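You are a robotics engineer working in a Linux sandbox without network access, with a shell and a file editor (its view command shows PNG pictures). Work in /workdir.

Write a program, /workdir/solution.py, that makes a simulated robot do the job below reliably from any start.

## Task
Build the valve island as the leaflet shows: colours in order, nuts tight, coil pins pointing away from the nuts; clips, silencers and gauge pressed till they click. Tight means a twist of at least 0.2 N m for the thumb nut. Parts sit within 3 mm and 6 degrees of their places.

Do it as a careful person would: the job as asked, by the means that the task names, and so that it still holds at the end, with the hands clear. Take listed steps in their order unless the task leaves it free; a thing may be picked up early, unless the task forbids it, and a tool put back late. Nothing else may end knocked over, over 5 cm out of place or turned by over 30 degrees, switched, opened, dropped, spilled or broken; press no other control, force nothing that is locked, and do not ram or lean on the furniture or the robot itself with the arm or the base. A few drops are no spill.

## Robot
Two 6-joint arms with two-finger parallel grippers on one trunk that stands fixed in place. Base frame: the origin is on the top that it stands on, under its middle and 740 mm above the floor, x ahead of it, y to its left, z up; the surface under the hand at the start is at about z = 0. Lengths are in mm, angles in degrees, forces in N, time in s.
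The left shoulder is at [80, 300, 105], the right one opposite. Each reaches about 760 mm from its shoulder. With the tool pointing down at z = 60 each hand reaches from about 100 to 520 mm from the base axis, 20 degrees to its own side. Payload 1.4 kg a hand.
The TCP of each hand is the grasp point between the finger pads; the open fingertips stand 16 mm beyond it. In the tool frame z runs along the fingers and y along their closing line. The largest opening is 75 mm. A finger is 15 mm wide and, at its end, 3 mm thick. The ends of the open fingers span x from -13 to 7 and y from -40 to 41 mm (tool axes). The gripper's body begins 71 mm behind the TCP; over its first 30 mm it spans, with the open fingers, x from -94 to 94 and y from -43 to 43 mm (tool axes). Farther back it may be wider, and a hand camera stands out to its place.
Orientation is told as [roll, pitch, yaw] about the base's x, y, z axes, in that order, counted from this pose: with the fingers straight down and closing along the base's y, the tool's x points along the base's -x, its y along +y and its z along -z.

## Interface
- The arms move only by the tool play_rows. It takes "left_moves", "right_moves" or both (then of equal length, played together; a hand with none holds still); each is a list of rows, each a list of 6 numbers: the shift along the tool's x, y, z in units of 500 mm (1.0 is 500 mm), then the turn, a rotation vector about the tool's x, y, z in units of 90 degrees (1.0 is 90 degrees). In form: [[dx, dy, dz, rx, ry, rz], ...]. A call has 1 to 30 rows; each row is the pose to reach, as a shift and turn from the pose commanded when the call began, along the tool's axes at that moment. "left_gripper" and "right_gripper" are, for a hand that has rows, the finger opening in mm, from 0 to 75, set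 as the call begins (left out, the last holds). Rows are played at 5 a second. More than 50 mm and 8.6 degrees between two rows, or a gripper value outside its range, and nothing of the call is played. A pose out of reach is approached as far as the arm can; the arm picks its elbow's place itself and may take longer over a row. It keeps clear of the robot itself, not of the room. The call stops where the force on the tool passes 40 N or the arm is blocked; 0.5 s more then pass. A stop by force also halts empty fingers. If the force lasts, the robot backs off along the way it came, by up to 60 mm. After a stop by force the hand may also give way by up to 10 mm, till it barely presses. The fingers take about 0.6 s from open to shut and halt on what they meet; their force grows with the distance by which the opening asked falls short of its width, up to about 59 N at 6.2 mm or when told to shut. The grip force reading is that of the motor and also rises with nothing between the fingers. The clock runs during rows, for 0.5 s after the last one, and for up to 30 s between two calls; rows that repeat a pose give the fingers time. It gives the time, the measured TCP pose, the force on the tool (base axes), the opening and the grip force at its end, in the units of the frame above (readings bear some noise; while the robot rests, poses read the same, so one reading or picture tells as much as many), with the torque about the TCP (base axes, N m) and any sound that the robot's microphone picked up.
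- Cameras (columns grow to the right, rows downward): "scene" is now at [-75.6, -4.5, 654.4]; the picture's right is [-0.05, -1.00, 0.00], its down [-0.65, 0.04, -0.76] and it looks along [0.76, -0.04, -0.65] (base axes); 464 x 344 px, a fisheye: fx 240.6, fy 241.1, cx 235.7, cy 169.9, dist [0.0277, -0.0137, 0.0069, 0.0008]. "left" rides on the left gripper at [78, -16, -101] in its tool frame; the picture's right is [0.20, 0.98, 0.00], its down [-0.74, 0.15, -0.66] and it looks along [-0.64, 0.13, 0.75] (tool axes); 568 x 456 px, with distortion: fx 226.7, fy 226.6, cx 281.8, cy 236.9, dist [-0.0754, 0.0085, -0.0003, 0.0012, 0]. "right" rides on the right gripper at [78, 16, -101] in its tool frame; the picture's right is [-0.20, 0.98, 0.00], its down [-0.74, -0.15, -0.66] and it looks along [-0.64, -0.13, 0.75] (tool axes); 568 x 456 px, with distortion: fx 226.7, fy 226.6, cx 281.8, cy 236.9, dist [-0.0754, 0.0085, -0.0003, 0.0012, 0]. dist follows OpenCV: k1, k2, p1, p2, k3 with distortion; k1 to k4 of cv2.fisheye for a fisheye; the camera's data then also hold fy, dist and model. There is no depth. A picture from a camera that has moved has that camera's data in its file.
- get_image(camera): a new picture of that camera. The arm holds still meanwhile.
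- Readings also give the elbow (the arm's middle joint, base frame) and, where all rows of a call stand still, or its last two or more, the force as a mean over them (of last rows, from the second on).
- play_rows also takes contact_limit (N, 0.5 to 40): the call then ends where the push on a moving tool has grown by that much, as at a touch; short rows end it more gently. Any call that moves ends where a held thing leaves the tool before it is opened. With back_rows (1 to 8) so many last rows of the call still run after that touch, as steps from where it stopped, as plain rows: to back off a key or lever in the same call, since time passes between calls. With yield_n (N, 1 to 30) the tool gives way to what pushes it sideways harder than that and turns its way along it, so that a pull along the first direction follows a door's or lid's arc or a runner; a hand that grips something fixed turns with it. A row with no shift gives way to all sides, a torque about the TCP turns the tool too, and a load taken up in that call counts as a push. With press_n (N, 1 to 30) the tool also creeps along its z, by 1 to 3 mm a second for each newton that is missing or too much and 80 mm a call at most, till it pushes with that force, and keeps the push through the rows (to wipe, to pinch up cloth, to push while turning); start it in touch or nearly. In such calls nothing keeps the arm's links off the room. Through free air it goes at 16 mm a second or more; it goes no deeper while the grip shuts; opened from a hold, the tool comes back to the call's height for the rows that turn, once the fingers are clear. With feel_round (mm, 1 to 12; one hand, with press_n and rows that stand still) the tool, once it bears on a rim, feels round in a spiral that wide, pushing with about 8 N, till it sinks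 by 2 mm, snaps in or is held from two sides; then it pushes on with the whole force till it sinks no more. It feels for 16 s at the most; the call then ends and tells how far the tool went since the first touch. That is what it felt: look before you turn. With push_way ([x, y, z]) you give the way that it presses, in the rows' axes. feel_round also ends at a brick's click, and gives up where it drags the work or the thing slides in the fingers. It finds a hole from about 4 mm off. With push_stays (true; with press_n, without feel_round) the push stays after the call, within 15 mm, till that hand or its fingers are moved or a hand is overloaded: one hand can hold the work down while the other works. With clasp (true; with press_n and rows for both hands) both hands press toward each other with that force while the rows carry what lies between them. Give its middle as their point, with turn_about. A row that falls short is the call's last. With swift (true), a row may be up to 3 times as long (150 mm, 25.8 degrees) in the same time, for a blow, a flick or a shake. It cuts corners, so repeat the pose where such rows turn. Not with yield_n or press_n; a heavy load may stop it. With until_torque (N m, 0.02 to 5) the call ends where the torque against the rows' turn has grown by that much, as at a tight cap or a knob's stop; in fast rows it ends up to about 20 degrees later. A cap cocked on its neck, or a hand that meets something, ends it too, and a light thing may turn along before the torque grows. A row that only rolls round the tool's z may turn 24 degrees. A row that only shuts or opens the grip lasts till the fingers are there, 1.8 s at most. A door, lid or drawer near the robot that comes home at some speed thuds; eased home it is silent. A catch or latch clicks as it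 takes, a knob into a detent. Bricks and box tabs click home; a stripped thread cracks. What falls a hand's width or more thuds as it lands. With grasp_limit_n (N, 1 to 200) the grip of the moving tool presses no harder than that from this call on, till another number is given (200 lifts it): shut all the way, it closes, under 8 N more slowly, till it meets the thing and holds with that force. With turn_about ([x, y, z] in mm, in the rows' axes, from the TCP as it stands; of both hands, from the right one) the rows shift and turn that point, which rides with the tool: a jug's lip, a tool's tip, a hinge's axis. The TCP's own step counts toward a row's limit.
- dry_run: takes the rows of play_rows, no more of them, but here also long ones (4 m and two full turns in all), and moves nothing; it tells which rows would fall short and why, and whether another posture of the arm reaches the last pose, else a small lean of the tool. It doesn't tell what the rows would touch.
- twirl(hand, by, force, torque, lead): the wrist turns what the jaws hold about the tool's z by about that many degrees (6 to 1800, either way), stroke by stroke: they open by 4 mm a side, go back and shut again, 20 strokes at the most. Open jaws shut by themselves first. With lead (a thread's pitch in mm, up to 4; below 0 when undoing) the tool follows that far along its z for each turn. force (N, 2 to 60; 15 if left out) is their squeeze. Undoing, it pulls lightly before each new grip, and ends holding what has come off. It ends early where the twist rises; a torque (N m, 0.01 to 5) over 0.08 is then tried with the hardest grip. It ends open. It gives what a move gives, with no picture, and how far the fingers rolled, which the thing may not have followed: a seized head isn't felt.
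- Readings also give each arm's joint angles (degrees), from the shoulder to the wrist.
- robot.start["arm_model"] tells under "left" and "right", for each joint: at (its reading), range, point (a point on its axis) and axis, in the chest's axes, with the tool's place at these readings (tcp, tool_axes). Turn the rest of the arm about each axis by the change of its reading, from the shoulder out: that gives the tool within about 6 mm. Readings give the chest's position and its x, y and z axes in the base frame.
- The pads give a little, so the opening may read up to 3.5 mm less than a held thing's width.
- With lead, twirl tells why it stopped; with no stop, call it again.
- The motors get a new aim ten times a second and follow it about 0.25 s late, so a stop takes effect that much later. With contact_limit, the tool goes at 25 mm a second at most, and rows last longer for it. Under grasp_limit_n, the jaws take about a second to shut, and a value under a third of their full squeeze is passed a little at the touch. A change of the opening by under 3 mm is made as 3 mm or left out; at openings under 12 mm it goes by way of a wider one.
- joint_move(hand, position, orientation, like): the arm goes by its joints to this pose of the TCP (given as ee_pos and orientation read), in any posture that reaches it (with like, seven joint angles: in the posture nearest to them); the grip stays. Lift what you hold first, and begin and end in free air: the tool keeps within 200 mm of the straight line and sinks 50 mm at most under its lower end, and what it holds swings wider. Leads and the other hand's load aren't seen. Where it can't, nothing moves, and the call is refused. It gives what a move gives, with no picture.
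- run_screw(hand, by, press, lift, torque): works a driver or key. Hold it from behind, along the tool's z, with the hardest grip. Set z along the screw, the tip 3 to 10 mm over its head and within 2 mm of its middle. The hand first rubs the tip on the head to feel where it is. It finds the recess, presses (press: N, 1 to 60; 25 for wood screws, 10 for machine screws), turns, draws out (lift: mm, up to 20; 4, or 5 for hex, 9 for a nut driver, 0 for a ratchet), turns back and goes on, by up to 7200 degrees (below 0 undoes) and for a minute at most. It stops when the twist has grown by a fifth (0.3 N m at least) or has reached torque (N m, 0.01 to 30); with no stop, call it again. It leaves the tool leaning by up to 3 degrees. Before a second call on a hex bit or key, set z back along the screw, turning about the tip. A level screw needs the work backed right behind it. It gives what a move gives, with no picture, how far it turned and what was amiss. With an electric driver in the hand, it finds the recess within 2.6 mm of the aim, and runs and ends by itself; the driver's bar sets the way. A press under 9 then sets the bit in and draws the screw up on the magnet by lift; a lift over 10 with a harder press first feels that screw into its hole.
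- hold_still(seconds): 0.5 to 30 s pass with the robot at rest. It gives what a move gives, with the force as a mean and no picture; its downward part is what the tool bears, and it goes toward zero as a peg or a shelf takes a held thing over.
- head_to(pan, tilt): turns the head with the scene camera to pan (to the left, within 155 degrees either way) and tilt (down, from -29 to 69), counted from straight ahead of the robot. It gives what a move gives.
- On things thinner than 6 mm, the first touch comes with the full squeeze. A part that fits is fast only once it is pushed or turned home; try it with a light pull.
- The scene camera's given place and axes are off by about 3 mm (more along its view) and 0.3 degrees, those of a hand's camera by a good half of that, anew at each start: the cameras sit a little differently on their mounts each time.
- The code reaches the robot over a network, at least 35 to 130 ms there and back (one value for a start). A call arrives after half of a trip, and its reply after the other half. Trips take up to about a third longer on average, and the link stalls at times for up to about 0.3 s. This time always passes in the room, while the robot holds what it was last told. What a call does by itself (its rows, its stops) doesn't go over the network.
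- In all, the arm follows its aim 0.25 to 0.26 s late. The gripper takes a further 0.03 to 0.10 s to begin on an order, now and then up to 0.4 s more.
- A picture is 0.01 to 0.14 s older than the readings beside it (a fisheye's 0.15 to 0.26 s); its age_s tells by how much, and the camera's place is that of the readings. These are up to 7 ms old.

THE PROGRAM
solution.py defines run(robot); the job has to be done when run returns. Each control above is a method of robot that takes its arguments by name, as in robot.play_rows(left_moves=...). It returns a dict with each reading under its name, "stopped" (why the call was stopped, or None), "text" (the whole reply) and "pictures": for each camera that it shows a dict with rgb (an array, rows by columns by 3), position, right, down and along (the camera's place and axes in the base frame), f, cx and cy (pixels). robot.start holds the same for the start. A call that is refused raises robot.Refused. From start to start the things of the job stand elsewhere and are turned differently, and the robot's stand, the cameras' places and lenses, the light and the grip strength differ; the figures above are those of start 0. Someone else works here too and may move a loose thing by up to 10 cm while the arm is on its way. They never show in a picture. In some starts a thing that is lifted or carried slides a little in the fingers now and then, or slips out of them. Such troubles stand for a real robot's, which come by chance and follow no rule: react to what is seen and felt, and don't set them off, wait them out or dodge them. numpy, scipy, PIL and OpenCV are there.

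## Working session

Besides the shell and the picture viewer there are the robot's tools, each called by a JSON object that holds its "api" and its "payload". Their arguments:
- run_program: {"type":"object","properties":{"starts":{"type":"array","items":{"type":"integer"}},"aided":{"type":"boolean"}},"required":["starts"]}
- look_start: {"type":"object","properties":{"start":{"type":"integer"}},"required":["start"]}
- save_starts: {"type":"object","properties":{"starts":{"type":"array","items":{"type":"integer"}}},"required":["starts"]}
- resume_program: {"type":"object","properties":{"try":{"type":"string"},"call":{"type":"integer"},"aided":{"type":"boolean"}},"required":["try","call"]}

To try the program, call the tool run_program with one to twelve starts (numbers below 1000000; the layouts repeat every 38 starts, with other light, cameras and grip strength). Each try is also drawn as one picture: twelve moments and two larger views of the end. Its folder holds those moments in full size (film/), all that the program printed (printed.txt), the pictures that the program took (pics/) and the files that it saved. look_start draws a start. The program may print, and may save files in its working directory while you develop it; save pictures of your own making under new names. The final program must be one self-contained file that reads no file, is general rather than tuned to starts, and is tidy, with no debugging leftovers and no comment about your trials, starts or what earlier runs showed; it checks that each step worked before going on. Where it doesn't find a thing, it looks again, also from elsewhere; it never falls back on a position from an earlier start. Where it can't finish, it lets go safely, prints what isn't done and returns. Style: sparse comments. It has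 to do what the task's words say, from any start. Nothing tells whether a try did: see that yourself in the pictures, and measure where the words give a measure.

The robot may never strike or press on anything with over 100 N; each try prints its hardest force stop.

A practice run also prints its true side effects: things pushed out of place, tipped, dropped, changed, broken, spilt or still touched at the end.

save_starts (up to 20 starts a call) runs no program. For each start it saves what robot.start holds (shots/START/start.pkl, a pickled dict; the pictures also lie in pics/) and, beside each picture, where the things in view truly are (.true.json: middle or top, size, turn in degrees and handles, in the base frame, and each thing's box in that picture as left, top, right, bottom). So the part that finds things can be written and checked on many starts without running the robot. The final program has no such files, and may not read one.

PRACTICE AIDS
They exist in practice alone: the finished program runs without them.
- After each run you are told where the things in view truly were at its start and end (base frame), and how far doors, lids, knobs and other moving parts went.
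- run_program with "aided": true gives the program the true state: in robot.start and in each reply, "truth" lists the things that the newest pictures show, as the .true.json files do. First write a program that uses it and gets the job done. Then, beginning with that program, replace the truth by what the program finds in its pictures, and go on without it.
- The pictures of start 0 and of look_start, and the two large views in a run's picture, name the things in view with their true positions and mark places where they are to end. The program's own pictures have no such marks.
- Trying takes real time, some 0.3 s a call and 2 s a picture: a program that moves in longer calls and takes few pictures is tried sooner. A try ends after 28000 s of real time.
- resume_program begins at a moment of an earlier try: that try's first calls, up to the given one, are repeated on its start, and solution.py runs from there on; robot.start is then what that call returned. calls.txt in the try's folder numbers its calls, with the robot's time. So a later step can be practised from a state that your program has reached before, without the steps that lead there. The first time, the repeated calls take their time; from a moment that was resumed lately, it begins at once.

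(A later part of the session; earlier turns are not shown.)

```bash
cd /workdir && cat src/n_job.py src/m_fit.py
```

```text
# ---------------------------------------------------------------- the job


class Builder(Handler):
    def find_on(self, seat, view):
        """Where a view shows a part of the right kind on a seat or on its way down to it, or None."""
        self.follow_island(view)
        home, others, best = self.manifold @ seat.pose, self.screens(view), None
        for yaw, height in itertools.product((0,) if seat.kind.turned else (0, -14, 14), np.arange(0, seat.travel, 5)):
            guess = home @ shift(seat.mouth) @ rz(yaw) @ shift(np.subtract((0, 0, height), seat.mouth))
            fit = Fit(view, seat.kind.shape, guess, (1, 1, 3, 1.5, 1.5, 4), others)
            best = fit if best is None or fit.score > best.score + 0.03 else best
            if best.score > 0.75:
                break
        off = gap(home, best.pose)
        return best.pose if best.score > 0.5 and norm(off[:2]) < 3 + 0.5 * abs(off[5]) else None

    def look_on(self, seat):
        """Like find_on, from a few sides."""
        target = apply(self.manifold @ seat.pose, seat.kind.shape.middle)
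        arm = min(self.arms, key=lambda a: norm(target - a.foot))
        for yaw in (0, 60):
            like = rz(bearing(target - arm.foot) + yaw * (1 if arm.side < 0 else -1)) @ ry(-10) @ DOWN
            view = self.look_at(arm, target, like, 210)
            pose = self.find_on(seat, view)
            if pose is not None:
                return pose
        self.take_stock(view, target, 140, any_way=True)
        return None

    def sits(self, seat, pose):
        off = np.full(6, np.inf) if pose is None else gap(self.manifold @ seat.pose, pose)
        return norm(off[:2]) < 2.5 and abs(off[2]) < 2.7 and norm(off[3:5 if seat.kind.turned else 6]) < 4.5

    def take_again(self, seat, pose):
        """Grips from above a part that stands on its seat."""
        upright = shift(pose[:3, 3]) @ rz(bearing(pose[:3, 0]))
        part = Part(seat.kind, 0, upright)
        plan = Plan(self, part, seat, DIRECT)
        if plan.pick:
            self.make_room(plan.pick.arm.other)
            self.travel(plan.pick.arm, plan.pick.arm.solve(shift(0, 0, LIFT) @ plan.pick.tool), plan.pick.opening)
            self.follow_island(plan.pick.arm.picture())
        if not (plan.pick and self.grasp(part, plan.pick)):
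            raise Trouble(f'the {seat.name} could not be gripped again')
        return Fitting(self, seat, plan.pick if seat.kind.turned else plan.place)

    def fit(self, seat, pose):
        """Fits a part, which may be on its seat already at this pose."""
        left = THREAD if pose is None else gap(self.manifold @ seat.pose, pose)[2] - 1
        if pose is None:
            stance = self.fetch(seat)
            stance.arm.misses.append(stance.tool)
            fitting = Fitting(self, seat, stance)
            fitting.enter()
            stance.arm.misses.pop()
            if seat.kind in PUSH_FITS and fitting.too_slanted:
                fitting.arm.follow(fitting.arm.line(fitting.goal(2)), speed=0.15, settle=True)
                fitting.release()
                pose = self.find_on(seat, fitting.arm.picture())
                if pose is None:
                    raise Trouble(f'the {seat.name} did not stay in')
        if pose is not None:
            fitting = self.take_again(seat, pose)
        try:
            if pose is not None:
                fitting.measure()
            if seat.kind is THUMB_NUT:
                fitting.screw(left)
            elif seat.kind in PUSH_FITS:
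                fitting.press()
            else:
                fitting.lower()
        finally:
            fitting.release()
        if not (self.sits(seat, self.find_on(seat, fitting.arm.picture())) or self.sits(seat, self.look_on(seat))):
            raise Trouble(f'the {seat.name} is not in its place')

    def relocate(self):
        """Finds the manifold with the head, in case it was pushed."""
        view = self.scene(bearing(self.manifold[:3, 3]), 55)
        poses = [self.manifold] + guess_poses(view, self.island, DECK, range(-30, 31, 5))
        fit = max((Fit(view, self.island, pose, [15, 15, 1, 0.1, 0.1, 5], self.screens(view)[1:], (4, 3, 2, 1.5, 1.5))
                   for pose in poses), key=lambda f: f.score)
        off = gap(self.manifold, fit.pose)
        if fit.score > 0.55 and (norm(off[:2]) > 6 or abs(off[5]) > 2.5):
            self.origin = shift(*fit.pose[:2, 3]) @ rz(bearing(fit.pose[:3, 0]))
            self.errors.x[PLACE] = self.errors.P[PLACE] = self.errors.P[:, PLACE] = 0
            self.unsettle(5, 1.5)

    def recover(self):
        """Empties the hands, parks them, and looks for what has moved or fallen."""
        for arm in self.arms:
            if arm.part is not None:
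                arm.play([arm.command(arm.q)] * 2)
            if arm.holds:
                self.rise(arm, 55)
                self.put_away(arm)
            elif arm.part is not None:
                arm.part, below = None, arm.tcp[:3, 3] * (1, 1, 0)
                self.take_stock(self.look_at(arm, below, distance=300), below, any_way=True)
        for arm in self.arms:
            self.make_room(arm)
        self.relocate()

    def mount(self, seat):
        if all(later.kind is not self.dropped for later in SEATS[SEATS.index(seat):]):
            self.dropped = None
        for attempt in range(8):
            try:
                if attempt:
                    self.dropped = next((arm.part.kind for arm in self.arms if arm.part is not None), seat.kind)
                    self.recover()
                if seat in (SEATS[0], SEATS[8]):
                    self.clear_ahead(seat)
                self.fit(seat, self.look_on(seat) if attempt else None)
                return
            except self.setbacks as trouble:
                reason = trouble
        raise Unfinished(reason)

    def withdraw(self):
        for arm in self.arms * 2:
            try:
                if arm.holds:
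                    self.put_away(arm)
                arm.part = None
                if arm.park is not None:
                    self.make_room(arm)
            except self.setbacks:
                continue


def run(robot):
    builder, left = Builder(robot), list(SEATS)
    try:
        builder.prepare()
        while left:
            builder.mount(left[0])
            left.pop(0)
            builder.island = left[0].island if left else FINISHED
    except (Unfinished, *builder.setbacks) as reason:
        print(f'Stopped: {reason}. Not done: {", ".join(seat.name for seat in left)}.')
    builder.withdraw()


# ---------------------------------------------------------------- fitting a part

THREAD, NUT_HOLD, NUT_OPENING, ARCH = 6.0, 10.5 + TIP, 40.0, 14.0
CLUTCH, TWIST = 26, 0.33
PUSH_FITS = (COIL_CLIP, PLUG_SILENCER, PLUG_GAUGE)


class Fitting:
    """A held part and its seat. Heights count from the seat."""

    def __init__(self, world, seat, stance):
        self.world, self.seat, self.arm, self.opening = world, seat, stance.arm, stance.opening
        self.spin = rz(bearing((inv(world.manifold) @ stance.part_pose)[:3, 0]) * seat.kind.turned)
        self.arm.snapped = False

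    @property
    def home(self):
        return self.world.manifold @ self.seat.pose

    def goal(self, height):
        return self.home @ shift(0, 0, height) @ self.spin @ inv(self.arm.in_hand)

    @property
    def offset(self):
        return apply(inv(self.home) @ self.arm.tcp @ self.arm.in_hand, self.seat.mouth) - self.seat.mouth

    @property
    def entered(self):
        return self.offset[2] < self.seat.travel - 3.2 and norm(self.offset[:2]) < 5

    def push(self, q, force):
        return self.arm.give(q, -force * EZ, apply(self.arm.in_hand, self.seat.mouth))

    def measure(self):
        view = self.arm.picture()
        self.world.follow_island(view)
        if not (self.arm.holds and self.world.sight_held(view)):
            raise Trouble(f'the {self.seat.kind.name} is not seen in the fingers')

    def check_grip(self):
        """The part may have slid so that the hand no longer fits at the seat."""
        arm, room = self.arm, self.world.room_for(self.arm)
        lowest = THREAD * (self.seat.kind is THUMB_NUT)
        qs = arm.solve(np.array([self.goal(h) for h in np.linspace(lowest, self.seat.travel + 4, 3)]))
        for opening in (self.opening, arm.width + 8) if arm.leeway(qs).min() > 0.5 else ():
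            if all(hand_clearance(arm, q, room, opening) > 0.5 for q in qs):
                self.opening = opening
                return
        raise Trouble(f'the {self.seat.kind.name} has slid in the fingers')

    def feel(self, moves, force):
        """Pushes lightly while the part's mouth makes small moves."""
        arm, mouth = self.arm, self.home @ shift(self.seat.mouth)
        rows = arm.solve(np.array([mouth @ move @ inv(mouth) @ self.goal(self.offset[2]) for move in moves]))
        arm.play([command + self.push(rows[-1], force) for command in arm.led(rows)])

    def enter(self):
        """Brings the part's hole onto its post, or its stem into its port."""
        arm, rim = self.arm, self.seat.travel
        self.world.travel(arm, arm.solve(self.goal(rim + 20)), settle=True)
        for radius in (4, 5, 4, 6):
            self.measure()
            self.check_grip()
            arm.follow(arm.line(self.goal(rim + 4)), speed=0.3, settle=True)
            self.measure()
            arm.settle(self.goal(rim + 3.5), 0.8, 2.5)
            arm.follow(arm.line(self.goal(max(rim - 9, 0))), speed=0.15)
            if self.offset[2] > rim - 4:
                radii = radius * np.r_[np.linspace(0.3, 1, 14), 1, 1, 0.9, 0.8, 0.6, 0.4, 0.2, 0]
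                self.feel([shift(r * np.cos(0.8 * k), r * np.sin(0.8 * k)) for k, r in enumerate(radii)], 3)
            self.measure()
            if self.entered:
                astray = self.home[:3, :2] @ self.offset[:2] * max(1 - 1.5 / (norm(self.offset[:2]) + 1e-9), 0)
                arm.in_hand = inv(arm.tcp) @ shift(-astray) @ arm.tcp @ arm.in_hand
                return
            self.world.rise(arm, rim + 12 - self.offset[2])
        raise Trouble(f'the {self.seat.name} does not go in')

    def lower(self):
        """Slides a valve or a coil down, rocking it if it catches."""
        arm = self.arm
        arm.follow(arm.line(self.goal(1.5)), speed=0.2)
        for rock in (2.5, 4, 6, 0):
            q = arm.solve(self.goal(0))
            arm.play(arm.shaken(q + self.push(q, 3)))
            if self.offset[2] < 2.5:
                return
            self.feel([rz(rock * np.sin(k * np.pi / 4)) for k in range(17)], 5)
        raise Trouble(f'the {self.seat.name} does not go down')

    @property
    def too_slanted(self):
        """Whether the wrist would bear too much of a firm push."""
        push = self.push(self.arm.q, 30)
        return np.abs(push).max() > 20 or self.arm.leeway(self.arm.q + push) < -1

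    def press(self):
        arm = self.arm
        arm.trim = np.zeros(6)
        for force in (5, 13, 21, 27, 33):
            if not arm.snapped:
                q = arm.solve(self.goal(np.clip(self.offset[2], 0, 8)))
                arm.play(arm.shaken(q + self.push(q, force), (1.0, 0.75)))
        if not arm.snapped:
            q = arm.solve(self.goal(0))
            arm.play(arm.shaken(q))
            before = self.offset[2]
            arm.play(arm.shaken(q + self.push(q, -3), (1.0, 0.75)))
            rise = self.offset[2] - before
            arm.play(arm.shaken(q, (1.0, 0.75)))
            if rise > 3:
                raise Trouble(f'the {self.seat.name} does not click')
        arm.play([arm.command(arm.solve(self.goal(0)))] * 2)

    def on_nut(self, yaw, height):
        return self.home @ shift(0, 0, height + NUT_HOLD) @ rz(yaw) @ DOWN

    @property
    def yaw(self):
        heading = bearing(apply(inv(self.home), self.arm.foot) * -1)
        return heading + wrap(bearing((inv(self.home) @ self.arm.tcp @ DOWN)[:3, 0]) - heading)

    def sweep(self):
        """The yaws between which the hand can turn the nut, and open at either end."""
        arm, rooms = self.arm, (self.world.room_for(self.arm, MANIFOLD), self.world.room_for(self.arm))
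        ends = []
        for step in (-4, 4):
            yaw = end = self.yaw
            while True:
                q = arm.solve(self.on_nut(yaw + step, 0))
                if arm.leeway(q) < 4 or hand_clearance(arm, q, rooms[0], NUT_OPENING) < 6:
                    break
                yaw += step
                end = yaw if hand_clearance(arm, q, rooms[1], NUT_OPENING) > 7 else end
            ends.append(end)
        if ends[1] - ends[0] < 60:
            raise Trouble(f'the hand has no room to turn the {self.seat.name}')
        return ends

    def go_back(self, yaw, height):
        """Opens, turns back above the nut and the valve's tube, and comes down round the nut."""
        arm, shares = self.arm, np.linspace(0, 1, 50)
        lifts = ARCH * np.minimum(shares * max(abs(yaw - self.yaw), 20) / 20, 1)
        poses = [self.on_nut(a, height + lift) for a, lift in zip(np.linspace(self.yaw, yaw, 50), lifts)]
        rows = arm.paced(arm.solve(np.array(poses)), 2.5)
        down = [arm.command(arm.solve(self.on_nut(yaw, height + ARCH * share))) for share in (0.6, 0.15, -0.1, -0.1)]
        arm.play([arm.command(arm.q)] * 3 + arm.led(rows) + arm.shaken(rows[-1]) + down, NUT_OPENING, swift=True)

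    def turn(self, yaw, height, wait, force):
        """Turns the nut with a grip that slips when it seats."""
        arm = self.arm
        rows = arm.paced(arm.solve(np.array([self.on_nut(a, height) for a in np.linspace(self.yaw, yaw, 50)])), 2.5)
        commands = [command + arm.give(q, -force * EZ) for command, q in zip(arm.led(rows), rows)]
        arm.play([arm.command(arm.q)] * wait + commands, 0, swift=True, grasp_limit_n=CLUTCH)
        if not 21 < arm.width < 28:
            raise Trouble(f'the {self.seat.name} is not in the fingers')

    def screw(self, left):
        """Runs the nut down by about so many turns, the last part in short steps, and tightens it."""
        arm, world, (low, high) = self.arm, self.world, self.sweep()
        arm.part, arm.trim = None, np.zeros(6)
        for stroke in range(int(4000 / (high - low))):
            height, free, at = np.clip(left, 0, THREAD), 360 * left - 90, high
            self.go_back(high, height)
            if stroke % 3 == 0:
                world.unsettle(0.7, 0.3)
                world.follow_island(arm.picture())
            arm.settle(self.on_nut(high, height), 4, 3.5)
            stops = [low] if free > high - low else np.arange(high - np.clip(free, 40, high - low - 21), low + 20, -40)
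            for stop in stops:
                self.turn(stop, max(height - 0.5, 0), 5 * (at == high), 2.5 * (stroke == 0))
                left, at = left - (at - stop) / 360, stop
                idle = max(np.median(arm.idle_twists), 0.1)
                if left > 0.25:
                    arm.idle_twists.append(arm.twist)
                elif (arm.twist > idle + 0.08 or left < -0.5 and stop == stops[-1]) and self.tighten(idle):
                    return
        raise Trouble(f'the {self.seat.name} does not get tight')

    def tighten(self, idle):
        """Twists with the hardest grip. Tells if the nut stood a twist well beyond what free turning reads."""
        arm, twists = self.arm, [0.0]
        arm.grip(0)
        q, start = arm.q, self.yaw
        for torque in np.arange(0.5, 3.4, 0.2):
            arm.play([arm.command(q + arm.give(q, 0 * EZ, torque=-torque * EZ))] * 3)
            twists.append(arm.twist - idle)
            if np.mean(twists[-2:]) > TWIST or start - self.yaw > 4 and max(twists[-2:]) < 0.1:
                break
        return np.mean(twists[-2:]) > TWIST or len(twists) > 12 and np.mean(twists[-5:]) > TWIST - 0.05

    def release(self):
        nut = self.seat.kind is THUMB_NUT
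        self.world.unsettle(0.7, 0.3)
        self.world.let_go(self.arm, NUT_OPENING if nut else self.opening, 45)
```

```bash
cd /workdir && cat src/i_detect.py src/j_world.py
```

```text
# ---------------------------------------------------------------- finding loose parts

# paint, share, mean tone and its deviations, once the mat has been brought to its usual colour
TONES = np.array([
    (MAT, 1.0, 2.72, -0.325, -0.22, 0.10, 0.025, 0.02), (MAT, 0.15, 2.52, -0.31, -0.22, 0.10, 0.04, 0.03),
    (STEEL, 0.8, 2.90, -0.11, -0.115, 0.12, 0.035, 0.03), (STEEL, 0.2, 2.60, -0.15, -0.14, 0.15, 0.06, 0.04),
    (DARK, 0.6, 2.30, -0.12, -0.10, 0.15, 0.06, 0.04), (DARK, 0.4, 2.10, -0.24, -0.18, 0.15, 0.08, 0.06),
    (RED, 1.0, 2.55, 0.55, -0.18, 0.20, 0.20, 0.05), (BLUE, 1.0, 2.55, -0.48, 0.28, 0.20, 0.06, 0.12),
    (GREEN, 0.85, 2.54, -0.70, -0.45, 0.18, 0.10, 0.055), (GREEN, 0.15, 2.75, -0.50, -0.34, 0.08, 0.06, 0.04),
    (YELLOW, 0.5, 2.85, 0.02, -1.00, 0.07, 0.05, 0.28), (YELLOW, 0.35, 2.58, -0.05, -0.95, 0.10, 0.07, 0.28),
    (YELLOW, 0.15, 3.02, -0.08, -0.35, 0.06, 0.04, 0.20), (BRASS, 0.45, 2.70, 0.04, -0.65, 0.08, 0.04, 0.10),
    (BRASS, 0.4, 2.45, -0.10, -0.63, 0.09, 0.07, 0.12), (BRASS, 0.15, 2.93, -0.04, -0.40, 0.09, 0.05, 0.20),
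    (WHITE, 0.55, 2.98, -0.10, -0.11, 0.10, 0.035, 0.03), (WHITE, 0.45, 2.65, -0.16, -0.15, 0.13, 0.05, 0.04),
    (MIRROR, 0.6, 2.57, -0.30, -0.22, 0.10, 0.05, 0.035), (MIRROR, 0.4, 2.70, -0.13, -0.13, 0.25, 0.06, 0.05),
    (HOLE, 1.0, 2.05, -0.25, -0.30, 0.20, 0.40, 0.30)], np.float32)
GRAIN = 2.0


def paint_gains(tones):
    """For each paint, how much better it explains a pixel than bare mat does, from -1 to 1."""
    squares = (((tones[..., None, :] - TONES[:, 2:5]) / TONES[:, 5:]) ** 2).sum(-1)
    odds = TONES[:, 1] / TONES[:, 5:].prod(1) / (1 + squares / 6) ** 4.5
    odds = odds @ (TONES[:, :1] == np.arange(len(PAINT))).astype(np.float32)
    fitness = np.log(0.05 + odds / odds.max(-1, keepdims=True))
    return (fitness - fitness[..., :1]) / 3


def patch_points(centre, ray, rows, columns):
    right = unit(np.cross(ray, EZ + 1e-4 * EX))
    down = np.cross(ray, right)
    i, j = np.mgrid[-rows:rows + 1, -columns:columns + 1] * GRAIN
    return centre + i[..., None] * down + j[..., None] * right


@functools.lru_cache(maxsize=None)
def template(kind, rest, yaw, slope, distance):
    """The paints of a part seen from the -x side: which they are, and a mask for each."""
    pose, ray = rz(yaw) @ kind.rests[rest], ry(slope)[:3, 0]
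    centre, half = apply(pose, kind.shape.middle), int(kind.shape.radius * 1.1 / GRAIN) + 1
    eye = centre - distance * ray
    points = patch_points(centre, ray, half, half)
    paint = cast([(kind.shape, pose)], eye, unit(points.reshape(-1, 3) - eye))[1].reshape(points.shape[:2])
    a, b = (int(half - np.abs(k - half).max()) for k in np.nonzero(paint))
    paint = paint[a:len(paint) - a, b:len(paint) - b]
    paints = np.unique(paint[paint > 0])
    return paints, (paint[..., None] == paints).astype(np.float32), centre


class Part:
    def __init__(self, kind, rest, pose, quality=1.0, distance=0.0):
        self.kind, self.rest, self.pose, self.quality, self.distance = kind, rest, pose, quality, distance
        self.trust, self.seen_by, self.failures, self.on_top = quality, None, 0, False

    @property
    def body(self):
        return self.kind.shape, self.pose

    @property
    def centre(self):
        return apply(self.pose, self.kind.shape.middle)


def spread_about(T, deviations):
    """Covariance in a body's own axes, from deviations along the axes of T (given in the body's frame)."""
    A = np.zeros((6, 6))
    A[:3, :3] = A[3:, 3:] = T[:3, :3]
    A[:3, 3:] = np.radians(np.cross(T[:3, 3], T[:3, :3].T).T)
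    return A @ np.diag(np.square(deviations)) @ A.T


def lying_spread(kind, pose, along, up, tilt, yaw):
    """Covariance, in its own axes, of a part that lies on the bench."""
    return spread_about(inv(pose) @ shift(apply(pose, kind.shape.middle)), (along, along, up, tilt, tilt, yaw))


class Finder:
    """Explains what isn't mat in a view by parts. screens: bodies that are known and may hide things."""

    def __init__(self, view, screens, bounds, reach):
        self.view, self.screens, self.eye = view, screens, view.pose[:3, 3]
        self.rgb = (view.rgb * (PAINT[MAT] / mat_colour(view))).astype(np.float32)
        grid = np.stack(np.meshgrid(*(np.arange(1, n, 3) for n in view.size)), -1)
        spots = view.at_height(grid, 0.0)
        clear = ((spots[:, :2] > bounds[:, 0] + 8) & (spots[:, :2] < bounds[:, 1] - 8)).all(1)
        clear &= norm(spots - self.eye, axis=1) < reach
        clear[clear] = cast(screens, self.eye, unit(spots[clear] - self.eye))[2] < 0
        clear = cv2.resize(clear.reshape(grid.shape[:2]).astype(np.uint8), None, fx=3, fy=3, interpolation=0)
        clear = np.pad(clear, (0, 3), 'edge')[:view.size[1], :view.size[0]]
        self.clear = cv2.erode(clear, np.ones((5, 5) if view.fisheye else (9, 9))) * (view.blind == 0)
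        self.clear[self.rgb.max(2) < 4] = 0
        off = tone(cv2.GaussianBlur(self.rgb, None, 0.6)) - tone(PAINT[MAT])
        self.odd = ((norm(off[..., 1:], axis=2) > 0.12) | (off[..., 0] < -0.36)).astype(np.uint8)

    def sees(self, part):
        """The share of a part that would be in plain sight."""
        pixels = self.view.pixels(apply(part.pose, part.kind.shape.rims[::4, 0]))
        return float((self.view.inside(pixels) & (nearest(self.clear, pixels) > 0)).mean())

    def parts(self, kinds, near=None, within=np.inf, any_way=False):
        found, free = [], self.clear.copy()
        count, labels = cv2.connectedComponents(cv2.dilate(self.odd * free, np.ones((3, 3))))
        for label in range(1, count):
            blob = (labels == label).astype(np.uint8)
            for _ in range(4):
                pixels = np.argwhere(cv2.erode(blob * self.odd * free, np.ones((2, 2))))[:, ::-1]
                if len(pixels) < 4:
                    break
                spots = self.view.at_height(pixels[::len(pixels) // 200 + 1], 12.0)
                area = len(pixels) * (norm(spots.mean(0) - self.eye) / self.view.focus[0]) ** 2
                if area < 50 or (near is not None and norm(spots[:, :2] - near[:2], axis=1).min() > within):
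                    break
                part = self.explain(spots, blob, free, kinds, any_way)
                if part is None:
                    break
                found.append(part)
                free *= 1 - self.cover(part)
        return found

    def cover(self, part):
        mask = np.zeros_like(self.clear)
        for solid in part.kind.shape.solids:
            outline = self.view.pixels(apply(part.pose, solid['spots']))
            cv2.fillConvexPoly(mask, cv2.convexHull(np.rint(outline).astype(np.int32)), 1)
        return cv2.dilate(mask, np.ones((3, 3) if self.view.fisheye else (7, 7)))

    def patch(self, centre, half):
        """A grid of points round a centre, square to the view: its pixels, its paints' gains, and the template's view."""
        ray, distance = unit(centre - self.eye), norm(centre - self.eye)
        points = patch_points(centre, ray, int(half / GRAIN), int(half / GRAIN))
        pixels, slope = self.view.pixels(points), int(round(angle(ray, ray * (1, 1, 0)) / 10)) * 10
        sight = bearing(ray), slope, 200 if distance < 270 else 380 if distance < 550 else 800
        return points, pixels, paint_gains(tone(sample(self.rgb, pixels))), sight

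    def fallen(self, kind, around, others):
        """A part of this kind that lies on the island, the first of the screens, near a point. Or None."""
        island, frame, options = Room(hull(*self.screens[0])), self.screens[0][1], []
        seats = np.array([(frame @ seat.pose)[:3, 3] for seat in SEATS if seat.kind is kind])
        for level in (DECK, DECK + 30, DECK + 60):
            points, gains, known, sight = self.news(around * (1, 1, 0) + (level + 15) * EZ, others)
            guesses = []
            for rest in range(len(kind.rests)):
                found = self.match(kind, rest, gains, points, sight, level)
                guesses += found[:1] + [f for f in found if abs(wrap(f[1] - found[0][1])) > 60][:3]
            for *_, rest, pose in sorted(guesses, key=lambda guess: -guess[0])[:8]:
                middle = shift(apply(pose, kind.shape.middle))
                wedged = [(shift(0, 0, -5) @ middle @ rx(a) @ inv(middle) @ pose, 12) for a in (-40, 40) if level == DECK + 30]
                for start, slack in [(pose, 0), (pose, 8)] + wedged:
                    score, part = self.judge(kind, rest, start, gains, points, known, slack)
                    spots = apply(part.pose, kind.shape.rims[:, 0])
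                    free, borne = (island.distances(spots - sunk * EZ).min() for sunk in (0, 6))
                    seated = part.pose[2, 2] > 0.9 and norm((seats - part.pose[:3, 3])[:, :2], axis=1).min() < 6
                    if free > -4 - slack / 4 and borne < 0 and not seated and score > 12 and part.quality > 0.28:
                        part.on_top = True
                        options.append((score * part.quality * (1 - slack / 100), part))
        return max(options, key=lambda option: option[0], default=(0, None))[1]

    def news(self, centre, others):
        """A patch over the island, with gains that count from the paint that the island itself would show."""
        points, pixels, gains, sight = self.patch(centre, 130)
        _, usual, body = cast(self.screens + others, self.eye, unit(points.reshape(-1, 3) - self.eye))
        usual = (usual[:, None] == np.arange(len(PAINT))).astype(np.uint8).reshape(gains.shape)
        gains -= np.where(cv2.dilate(usual, np.ones((2, 2))), gains, -2).max(-1, keepdims=True)
        known = self.view.inside(pixels, 1) & (body <= 0).reshape(gains.shape[:2])
        over = np.abs(apply(inv(self.screens[0][1]), self.view.at_height(pixels, centre[2]))[:, :2]) < (70, 170)
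        gains = np.where(over.all(1).reshape(*known.shape, 1), gains, np.minimum(gains, 0)) * known[..., None]
        return points, gains.astype(np.float32), known, sight

    def explain(self, spots, blob, free, kinds, any_way):
        centre = np.median(spots, 0)
        points, pixels, gains, sight = self.patch(centre, min(norm(spots - centre, axis=1).max() + 62, 150))
        known = self.view.inside(pixels, 1) & (nearest(free, pixels) > 0)
        own = nearest(cv2.dilate(blob, np.ones((5, 5))), pixels) > 0
        gains = (np.where(own[..., None], gains, np.minimum(gains, 0.1)) * known[..., None]).astype(np.float32)
        amounts = np.maximum(gains[own], 0).sum(0)
        kinds = [k for k in kinds if amounts[k.paint] > 0.2 * amounts.max()]
        worth, best, closely = 0.0, None, any_way and not self.view.fisheye
        for unusual in (False, True):
            guesses, more = [], []
            for kind, rest in ((k, r) for k in kinds for r in range(len(k.rests)) if (r >= k.usual) == unusual):
                found = self.match(kind, rest, gains, points, sight)
                guesses += found[:1] + [f for f in found if abs(wrap(f[1] - found[0][1])) > 60][:2]
                more += found * bool(closely and best and kind is best.kind and kind.turned)
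            guesses = sorted(guesses, key=lambda guess: -guess[0])[:9 if unusual else 5] + more
            score, part = max((self.judge(*guess[2:], gains, points, known) for guess in guesses),
                              key=lambda j: j[0] * (j[1].quality if unusual else 1), default=(0.0, None))
            if score > 0 and (best is None or (0.93 if closely else 0.8) * score * part.quality > worth * best.quality):
                worth, best = score, part
            if not any_way and (self.view.fisheye or best and best.quality > 0.55):
                break
        return best if worth > 12 and best.quality > 0.2 else None

    def match(self, kind, rest, gains, points, sight, level=0.0):
        """The likeliest place of a part for each yaw, the best first."""
        found = []
        for yaw in kind.yaws(rest, 20):
            paints, masks, centre = template(kind, rest, yaw, *sight[1:])
            scores = cv2.matchTemplate(np.ascontiguousarray(gains[..., paints[:4]]),
                                       np.ascontiguousarray(masks[..., :4]), cv2.TM_CCORR)
            _, score, _, (j, i) = cv2.minMaxLoc(scores)
            way = points[i + len(masks) // 2, j + masks.shape[1] // 2] - self.eye
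            spot = self.eye + way * (level + centre[2] - self.eye[2]) / min(way[2], -1.0)
            found.append((score, yaw, kind, rest, shift(*spot[:2], level) @ rz(sight[0] + yaw) @ kind.rests[rest]))
        return sorted(found, key=lambda f: -f[0])

    def judge(self, kind, rest, pose, gains, points, known, slack=0):
        reaches = (2, 1.5, 1.5) if self.view.fisheye else (6, 4, 3, 2)
        spread = lying_spread(kind, pose, 6, 1.5 + slack / 2, 0.5 + slack, 12)
        fit = Fit(self.view, kind.shape, pose, spread, self.screens, reaches)
        paint = cast([(kind.shape, fit.pose)], self.eye, unit(points.reshape(-1, 3) - self.eye))[1]
        cells = np.flatnonzero(paint)
        score = gains.reshape(len(paint), -1)[cells, paint[cells]].sum()
        telling = paint[cells] != MIRROR
        shown = known.ravel()[cells][telling].sum()
        quality = min(score / (shown + 0.25 * (telling.sum() - shown) + 1), 1.0) * np.sqrt(fit.score)
        part = Part(kind, rest, fit.pose, quality, norm(fit.pose[:3, 3] - self.eye))
        return score * (0.5 + 0.5 * fit.score), part


# ---------------------------------------------------------------- the workplace

FIT_NOISE = (0.15, 0.15, 0.15, 0.05, 0.05, 0.05)


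class World:
    """What is known of the workplace, and the looking that keeps it so."""

    def __init__(self, robot):
        self.robot, self.errors, self.setbacks = robot, Errors(), (Trouble, robot.Refused, ValueError, cv2.error)
        self.arms = [Arm(robot, name, self.errors) for name in ('left', 'right')]
        self.arms[0].other, self.arms[1].other = self.arms[::-1]
        self.loose, self.island, self.furniture, self.origin, self.mat = [], MANIFOLD, [], None, None
        self.unseen, self.dropped = np.ones(len(SPOTS)), None

    def place(self, x):
        return self.origin @ shift(*x[PLACE[:2]]) @ rz(x[PLACE[2]])

    @property
    def manifold(self):
        return self.place(self.errors.x)

    def bodies(self):
        feet = [(LEAFLET_FOOT, pose @ inv(LEAFLET_LEAN)) for shape, pose in self.furniture if shape is LEAFLET]
        return [(self.island, self.manifold), (STAND, np.eye(4)), *self.furniture, *feet]

    def solids(self, without=(), island=None):
        (_, far), (right, left) = self.mat
        bounds = [slab((far, far + 200), (-1500, 1500), (0, 900)), slab((-500, far), (right - 200, right), (0, 900)),
                  slab((150, far), (left, left + 700), (0, 110)), post((0, 0, 0), (-25, 0, 330), 54)]
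        bodies = [(island or self.island, self.manifold), *self.bodies()[1:]]
        bodies += [part.body for part in self.loose if part not in without]
        return bounds + [solid for body in bodies for solid in hull(*body)]

    def room_for(self, arm, island=None):
        return Room(self.solids(island=island) + arm_solids(arm.other.frames(arm.other.q)))

    def screens(self, view):
        """The known bodies that may hide things in a view."""
        bodies = self.bodies()
        for arm in self.arms:
            if arm is view.arm:
                bodies += [(finger_screen(round(arm.width)), arm.tcp)] + arm.load()
            else:
                bodies += arm_screens(arm.side, arm.frames(arm.q), arm.width)
        return bodies

    def scene(self, pan=None, tilt=None):
        reply = self.robot.start
        if pan is not None:
            self.robot.head_to(pan=pan, tilt=tilt)
            self.robot.hold_still(seconds=0.5)
            reply = self.robot.get_image(camera='scene')
        view = View(reply['pictures']['scene'])
        given = view.pose
        view.camera, view.states, view.arm = lambda x: nudge(given, x[SCENE]), SCENE, None
        view.pose = view.camera(self.errors.x)
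        return view

    def sight(self, view, shape, pose_of, states, others=(), least=0.55, wide=True, silhouette=False):
        """Learns from where a view shows a body whose pose follows from the state. Tells if it was seen."""
        errors = self.errors
        guess = pose_of(errors.x)
        H, before = errors.expect(lambda x: inv(view.camera(x)) @ pose_of(x), states, FIT_NOISE)
        A = np.array([view.pixels(apply(nudge(guess, 0.01 * e), shape.middle)) for e in np.r_[np.eye(6), [[0] * 6]]])
        A = (A[:6] - A[6]).T * 100
        weights = np.linalg.inv(A @ before @ A.T + np.eye(2))
        offsets = [d for d in 8.0 * (np.argwhere(np.ones((15, 15))) - 7) if d @ weights @ d <= 3 * 3 * wide]
        starts = [nudge(guess, before @ A.T @ weights @ d) for d in offsets]
        if len(starts) > 3:
            rough = sorted((Fit(view, shape, guess, before, others, (6, 4), s) for s in starts), key=lambda f: -f.score)
            starts = [fit.pose for fit in rough[:3]]
        fit = max((Fit(view, shape, guess, before, others, start=s, silhouette=silhouette) for s in starts),
                  key=lambda f: f.score)
        view.score, view.fit = fit.score, fit
        if fit.score < least or fit.count < 40:
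            return False
        errors.learn(H, before, gap(guess, fit.pose), np.linalg.inv(fit.info) if len(offsets) == 1 else before)
        view.pose = view.camera(errors.x)
        return len(offsets) == 1 or self.sight(view, shape, pose_of, states, others, least, False, silhouette)

    def sight_island(self, view):
        others = self.screens(view)[1:] + [part.body for part in self.loose]
        return self.sight(view, self.island, self.place, np.r_[view.states, PLACE], others)

    def unsettle(self, shifted, turned):
        """The manifold stands loose and may have been pushed."""
        self.errors.P[PLACE, PLACE] += np.square([shifted, shifted, turned])

    def follow_island(self, view):
        if not self.sight_island(view):
            self.unsettle(8, 3)
            if not self.sight_island(view):
                raise Trouble('the manifold is not where it was')

    def sight_fingers(self, view):
        arm = view.arm
        return self.sight(view, fingers(round(arm.width, 1)), arm.tool, arm.first + MOUNT, least=0.45, wide=False,
                          silhouette=True)

    def sight_held(self, view):
        """Measures how the part lies in the fingers."""
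        arm = view.arm
        others = [(finger_screen(round(arm.width)), arm.tcp), (self.island, self.manifold)]
        spread = spread_about(inv(arm.in_hand) @ shift(0, 0, 8), (3, 0.2, 3, 0.5, 4, 0.7))
        guess = arm.tcp @ arm.in_hand
        fit = Fit(view, arm.part.kind.shape, guess, spread, others)
        for enough, leans in ((0.62, (-16, 0, 16)), (0.5, (-48, -32, 32, 48))):
            if fit.score < enough:
                starts = [arm.tcp @ shift(x, 0, 8 + z) @ ry(a) @ shift(0, 0, -8) @ arm.in_hand
                          for x, z, a in itertools.product((-6, 0, 6), (0, 6), leans)]
                fit = max([fit] + [Fit(view, arm.part.kind.shape, s, spread, others) for s in starts],
                          key=lambda f: f.score)
        view.held = fit
        if fit.score > 0.4:
            arm.in_hand = inv(arm.tcp) @ fit.pose
        return fit.score > 0.4

    def refit(self, view, part, along=4.0):
        """Measures anew a part that lies about where it was seen."""
        others = self.screens(view) + [p.body for p in self.loose if p is not part]
        return Fit(view, part.kind.shape, part.pose, lying_spread(part.kind, part.pose, along, 1.5, 0.3, 6), others)

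    def refurnish(self, view):
        """Measures the leaflet and the rail anew where a hand's picture shows enough of them."""
        for k, (shape, pose) in enumerate(self.furniture * (not view.fisheye)):
            others = [body for body in self.screens(view) if body[0] not in (shape, LEAFLET_FOOT)]
            spread = spread_about(inv(pose) @ shift(pose[:3, 3]), (8, 8, 0.5, 0.1, 0.2, 1))
            fit = Fit(view, shape, pose, spread, others)
            if fit.count > 40 and fit.score < 0.8:
                starts = [shift(x, y) @ pose for x, y in itertools.product((-14, 0, 14), repeat=2) if x or y]
                fit = max([fit] + [Fit(view, shape, start, spread, others, (5, 3, 2)) for start in starts],
                          key=lambda f: f.score * min(f.count, fit.count))
            if fit.score > 0.65 and fit.count > 40:
                self.furniture[k] = shape, fit.pose

    def by_island(self, point):
        return (np.abs(apply(inv(self.manifold), point)[:2]) < (150, 250)).all()

    def take_stock(self, view, near=None, within=np.inf, any_way=False):
        """Brings the list of loose parts up to date with a view."""
        self.refurnish(view)
        on_top = self.dropped is not None and near is not None and self.by_island(near) and self.sight_island(view)
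        finder = Finder(view, self.screens(view), self.mat, 2000 if view.fisheye else 460)
        taken = Room([solid for body in self.bodies()[1:] for solid in hull(*body)])
        found = [part for part in finder.parts(KINDS, near, within, any_way)
                 if part.quality > 0.7 or taken.distances(part.centre[None] * (1, 1, 0)).min() > 4]
        for part in found:
            part.trust = part.quality * (1.0 if part.distance < 340 else 0.6) * min(finder.sees(part) + 0.4, 1)
        fallen = on_top and finder.fallen(self.dropped, near, [part.body for part in found if part.quality > 0.7])
        if fallen:
            found = [part for part in found if not nearest(finder.cover(fallen), view.pixels(part.centre))] + [fallen]
        for old in list(self.loose):
            rivals = [part for part in found if norm(part.centre - old.centre) < 24]
            asked = near is None or norm(old.centre[:2] - near[:2]) < within
            if any(old.trust > 1.3 * part.trust for part in rivals):
                found = [part for part in found if part not in rivals]
            elif rivals or (asked and finder.sees(old) > (0.9 if view.fisheye else 0.6)):
                self.loose.remove(old)
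        self.loose += found
        pixels = view.pixels(SPOTS)
        shown = view.inside(pixels) & (nearest(finder.clear, pixels) > 0)
        if near is not None:
            shown &= norm(SPOTS[:, :2] - near[:2], axis=1) < within
        self.unseen[shown] *= 0.4 if view.fisheye else 0.05
        return found
```

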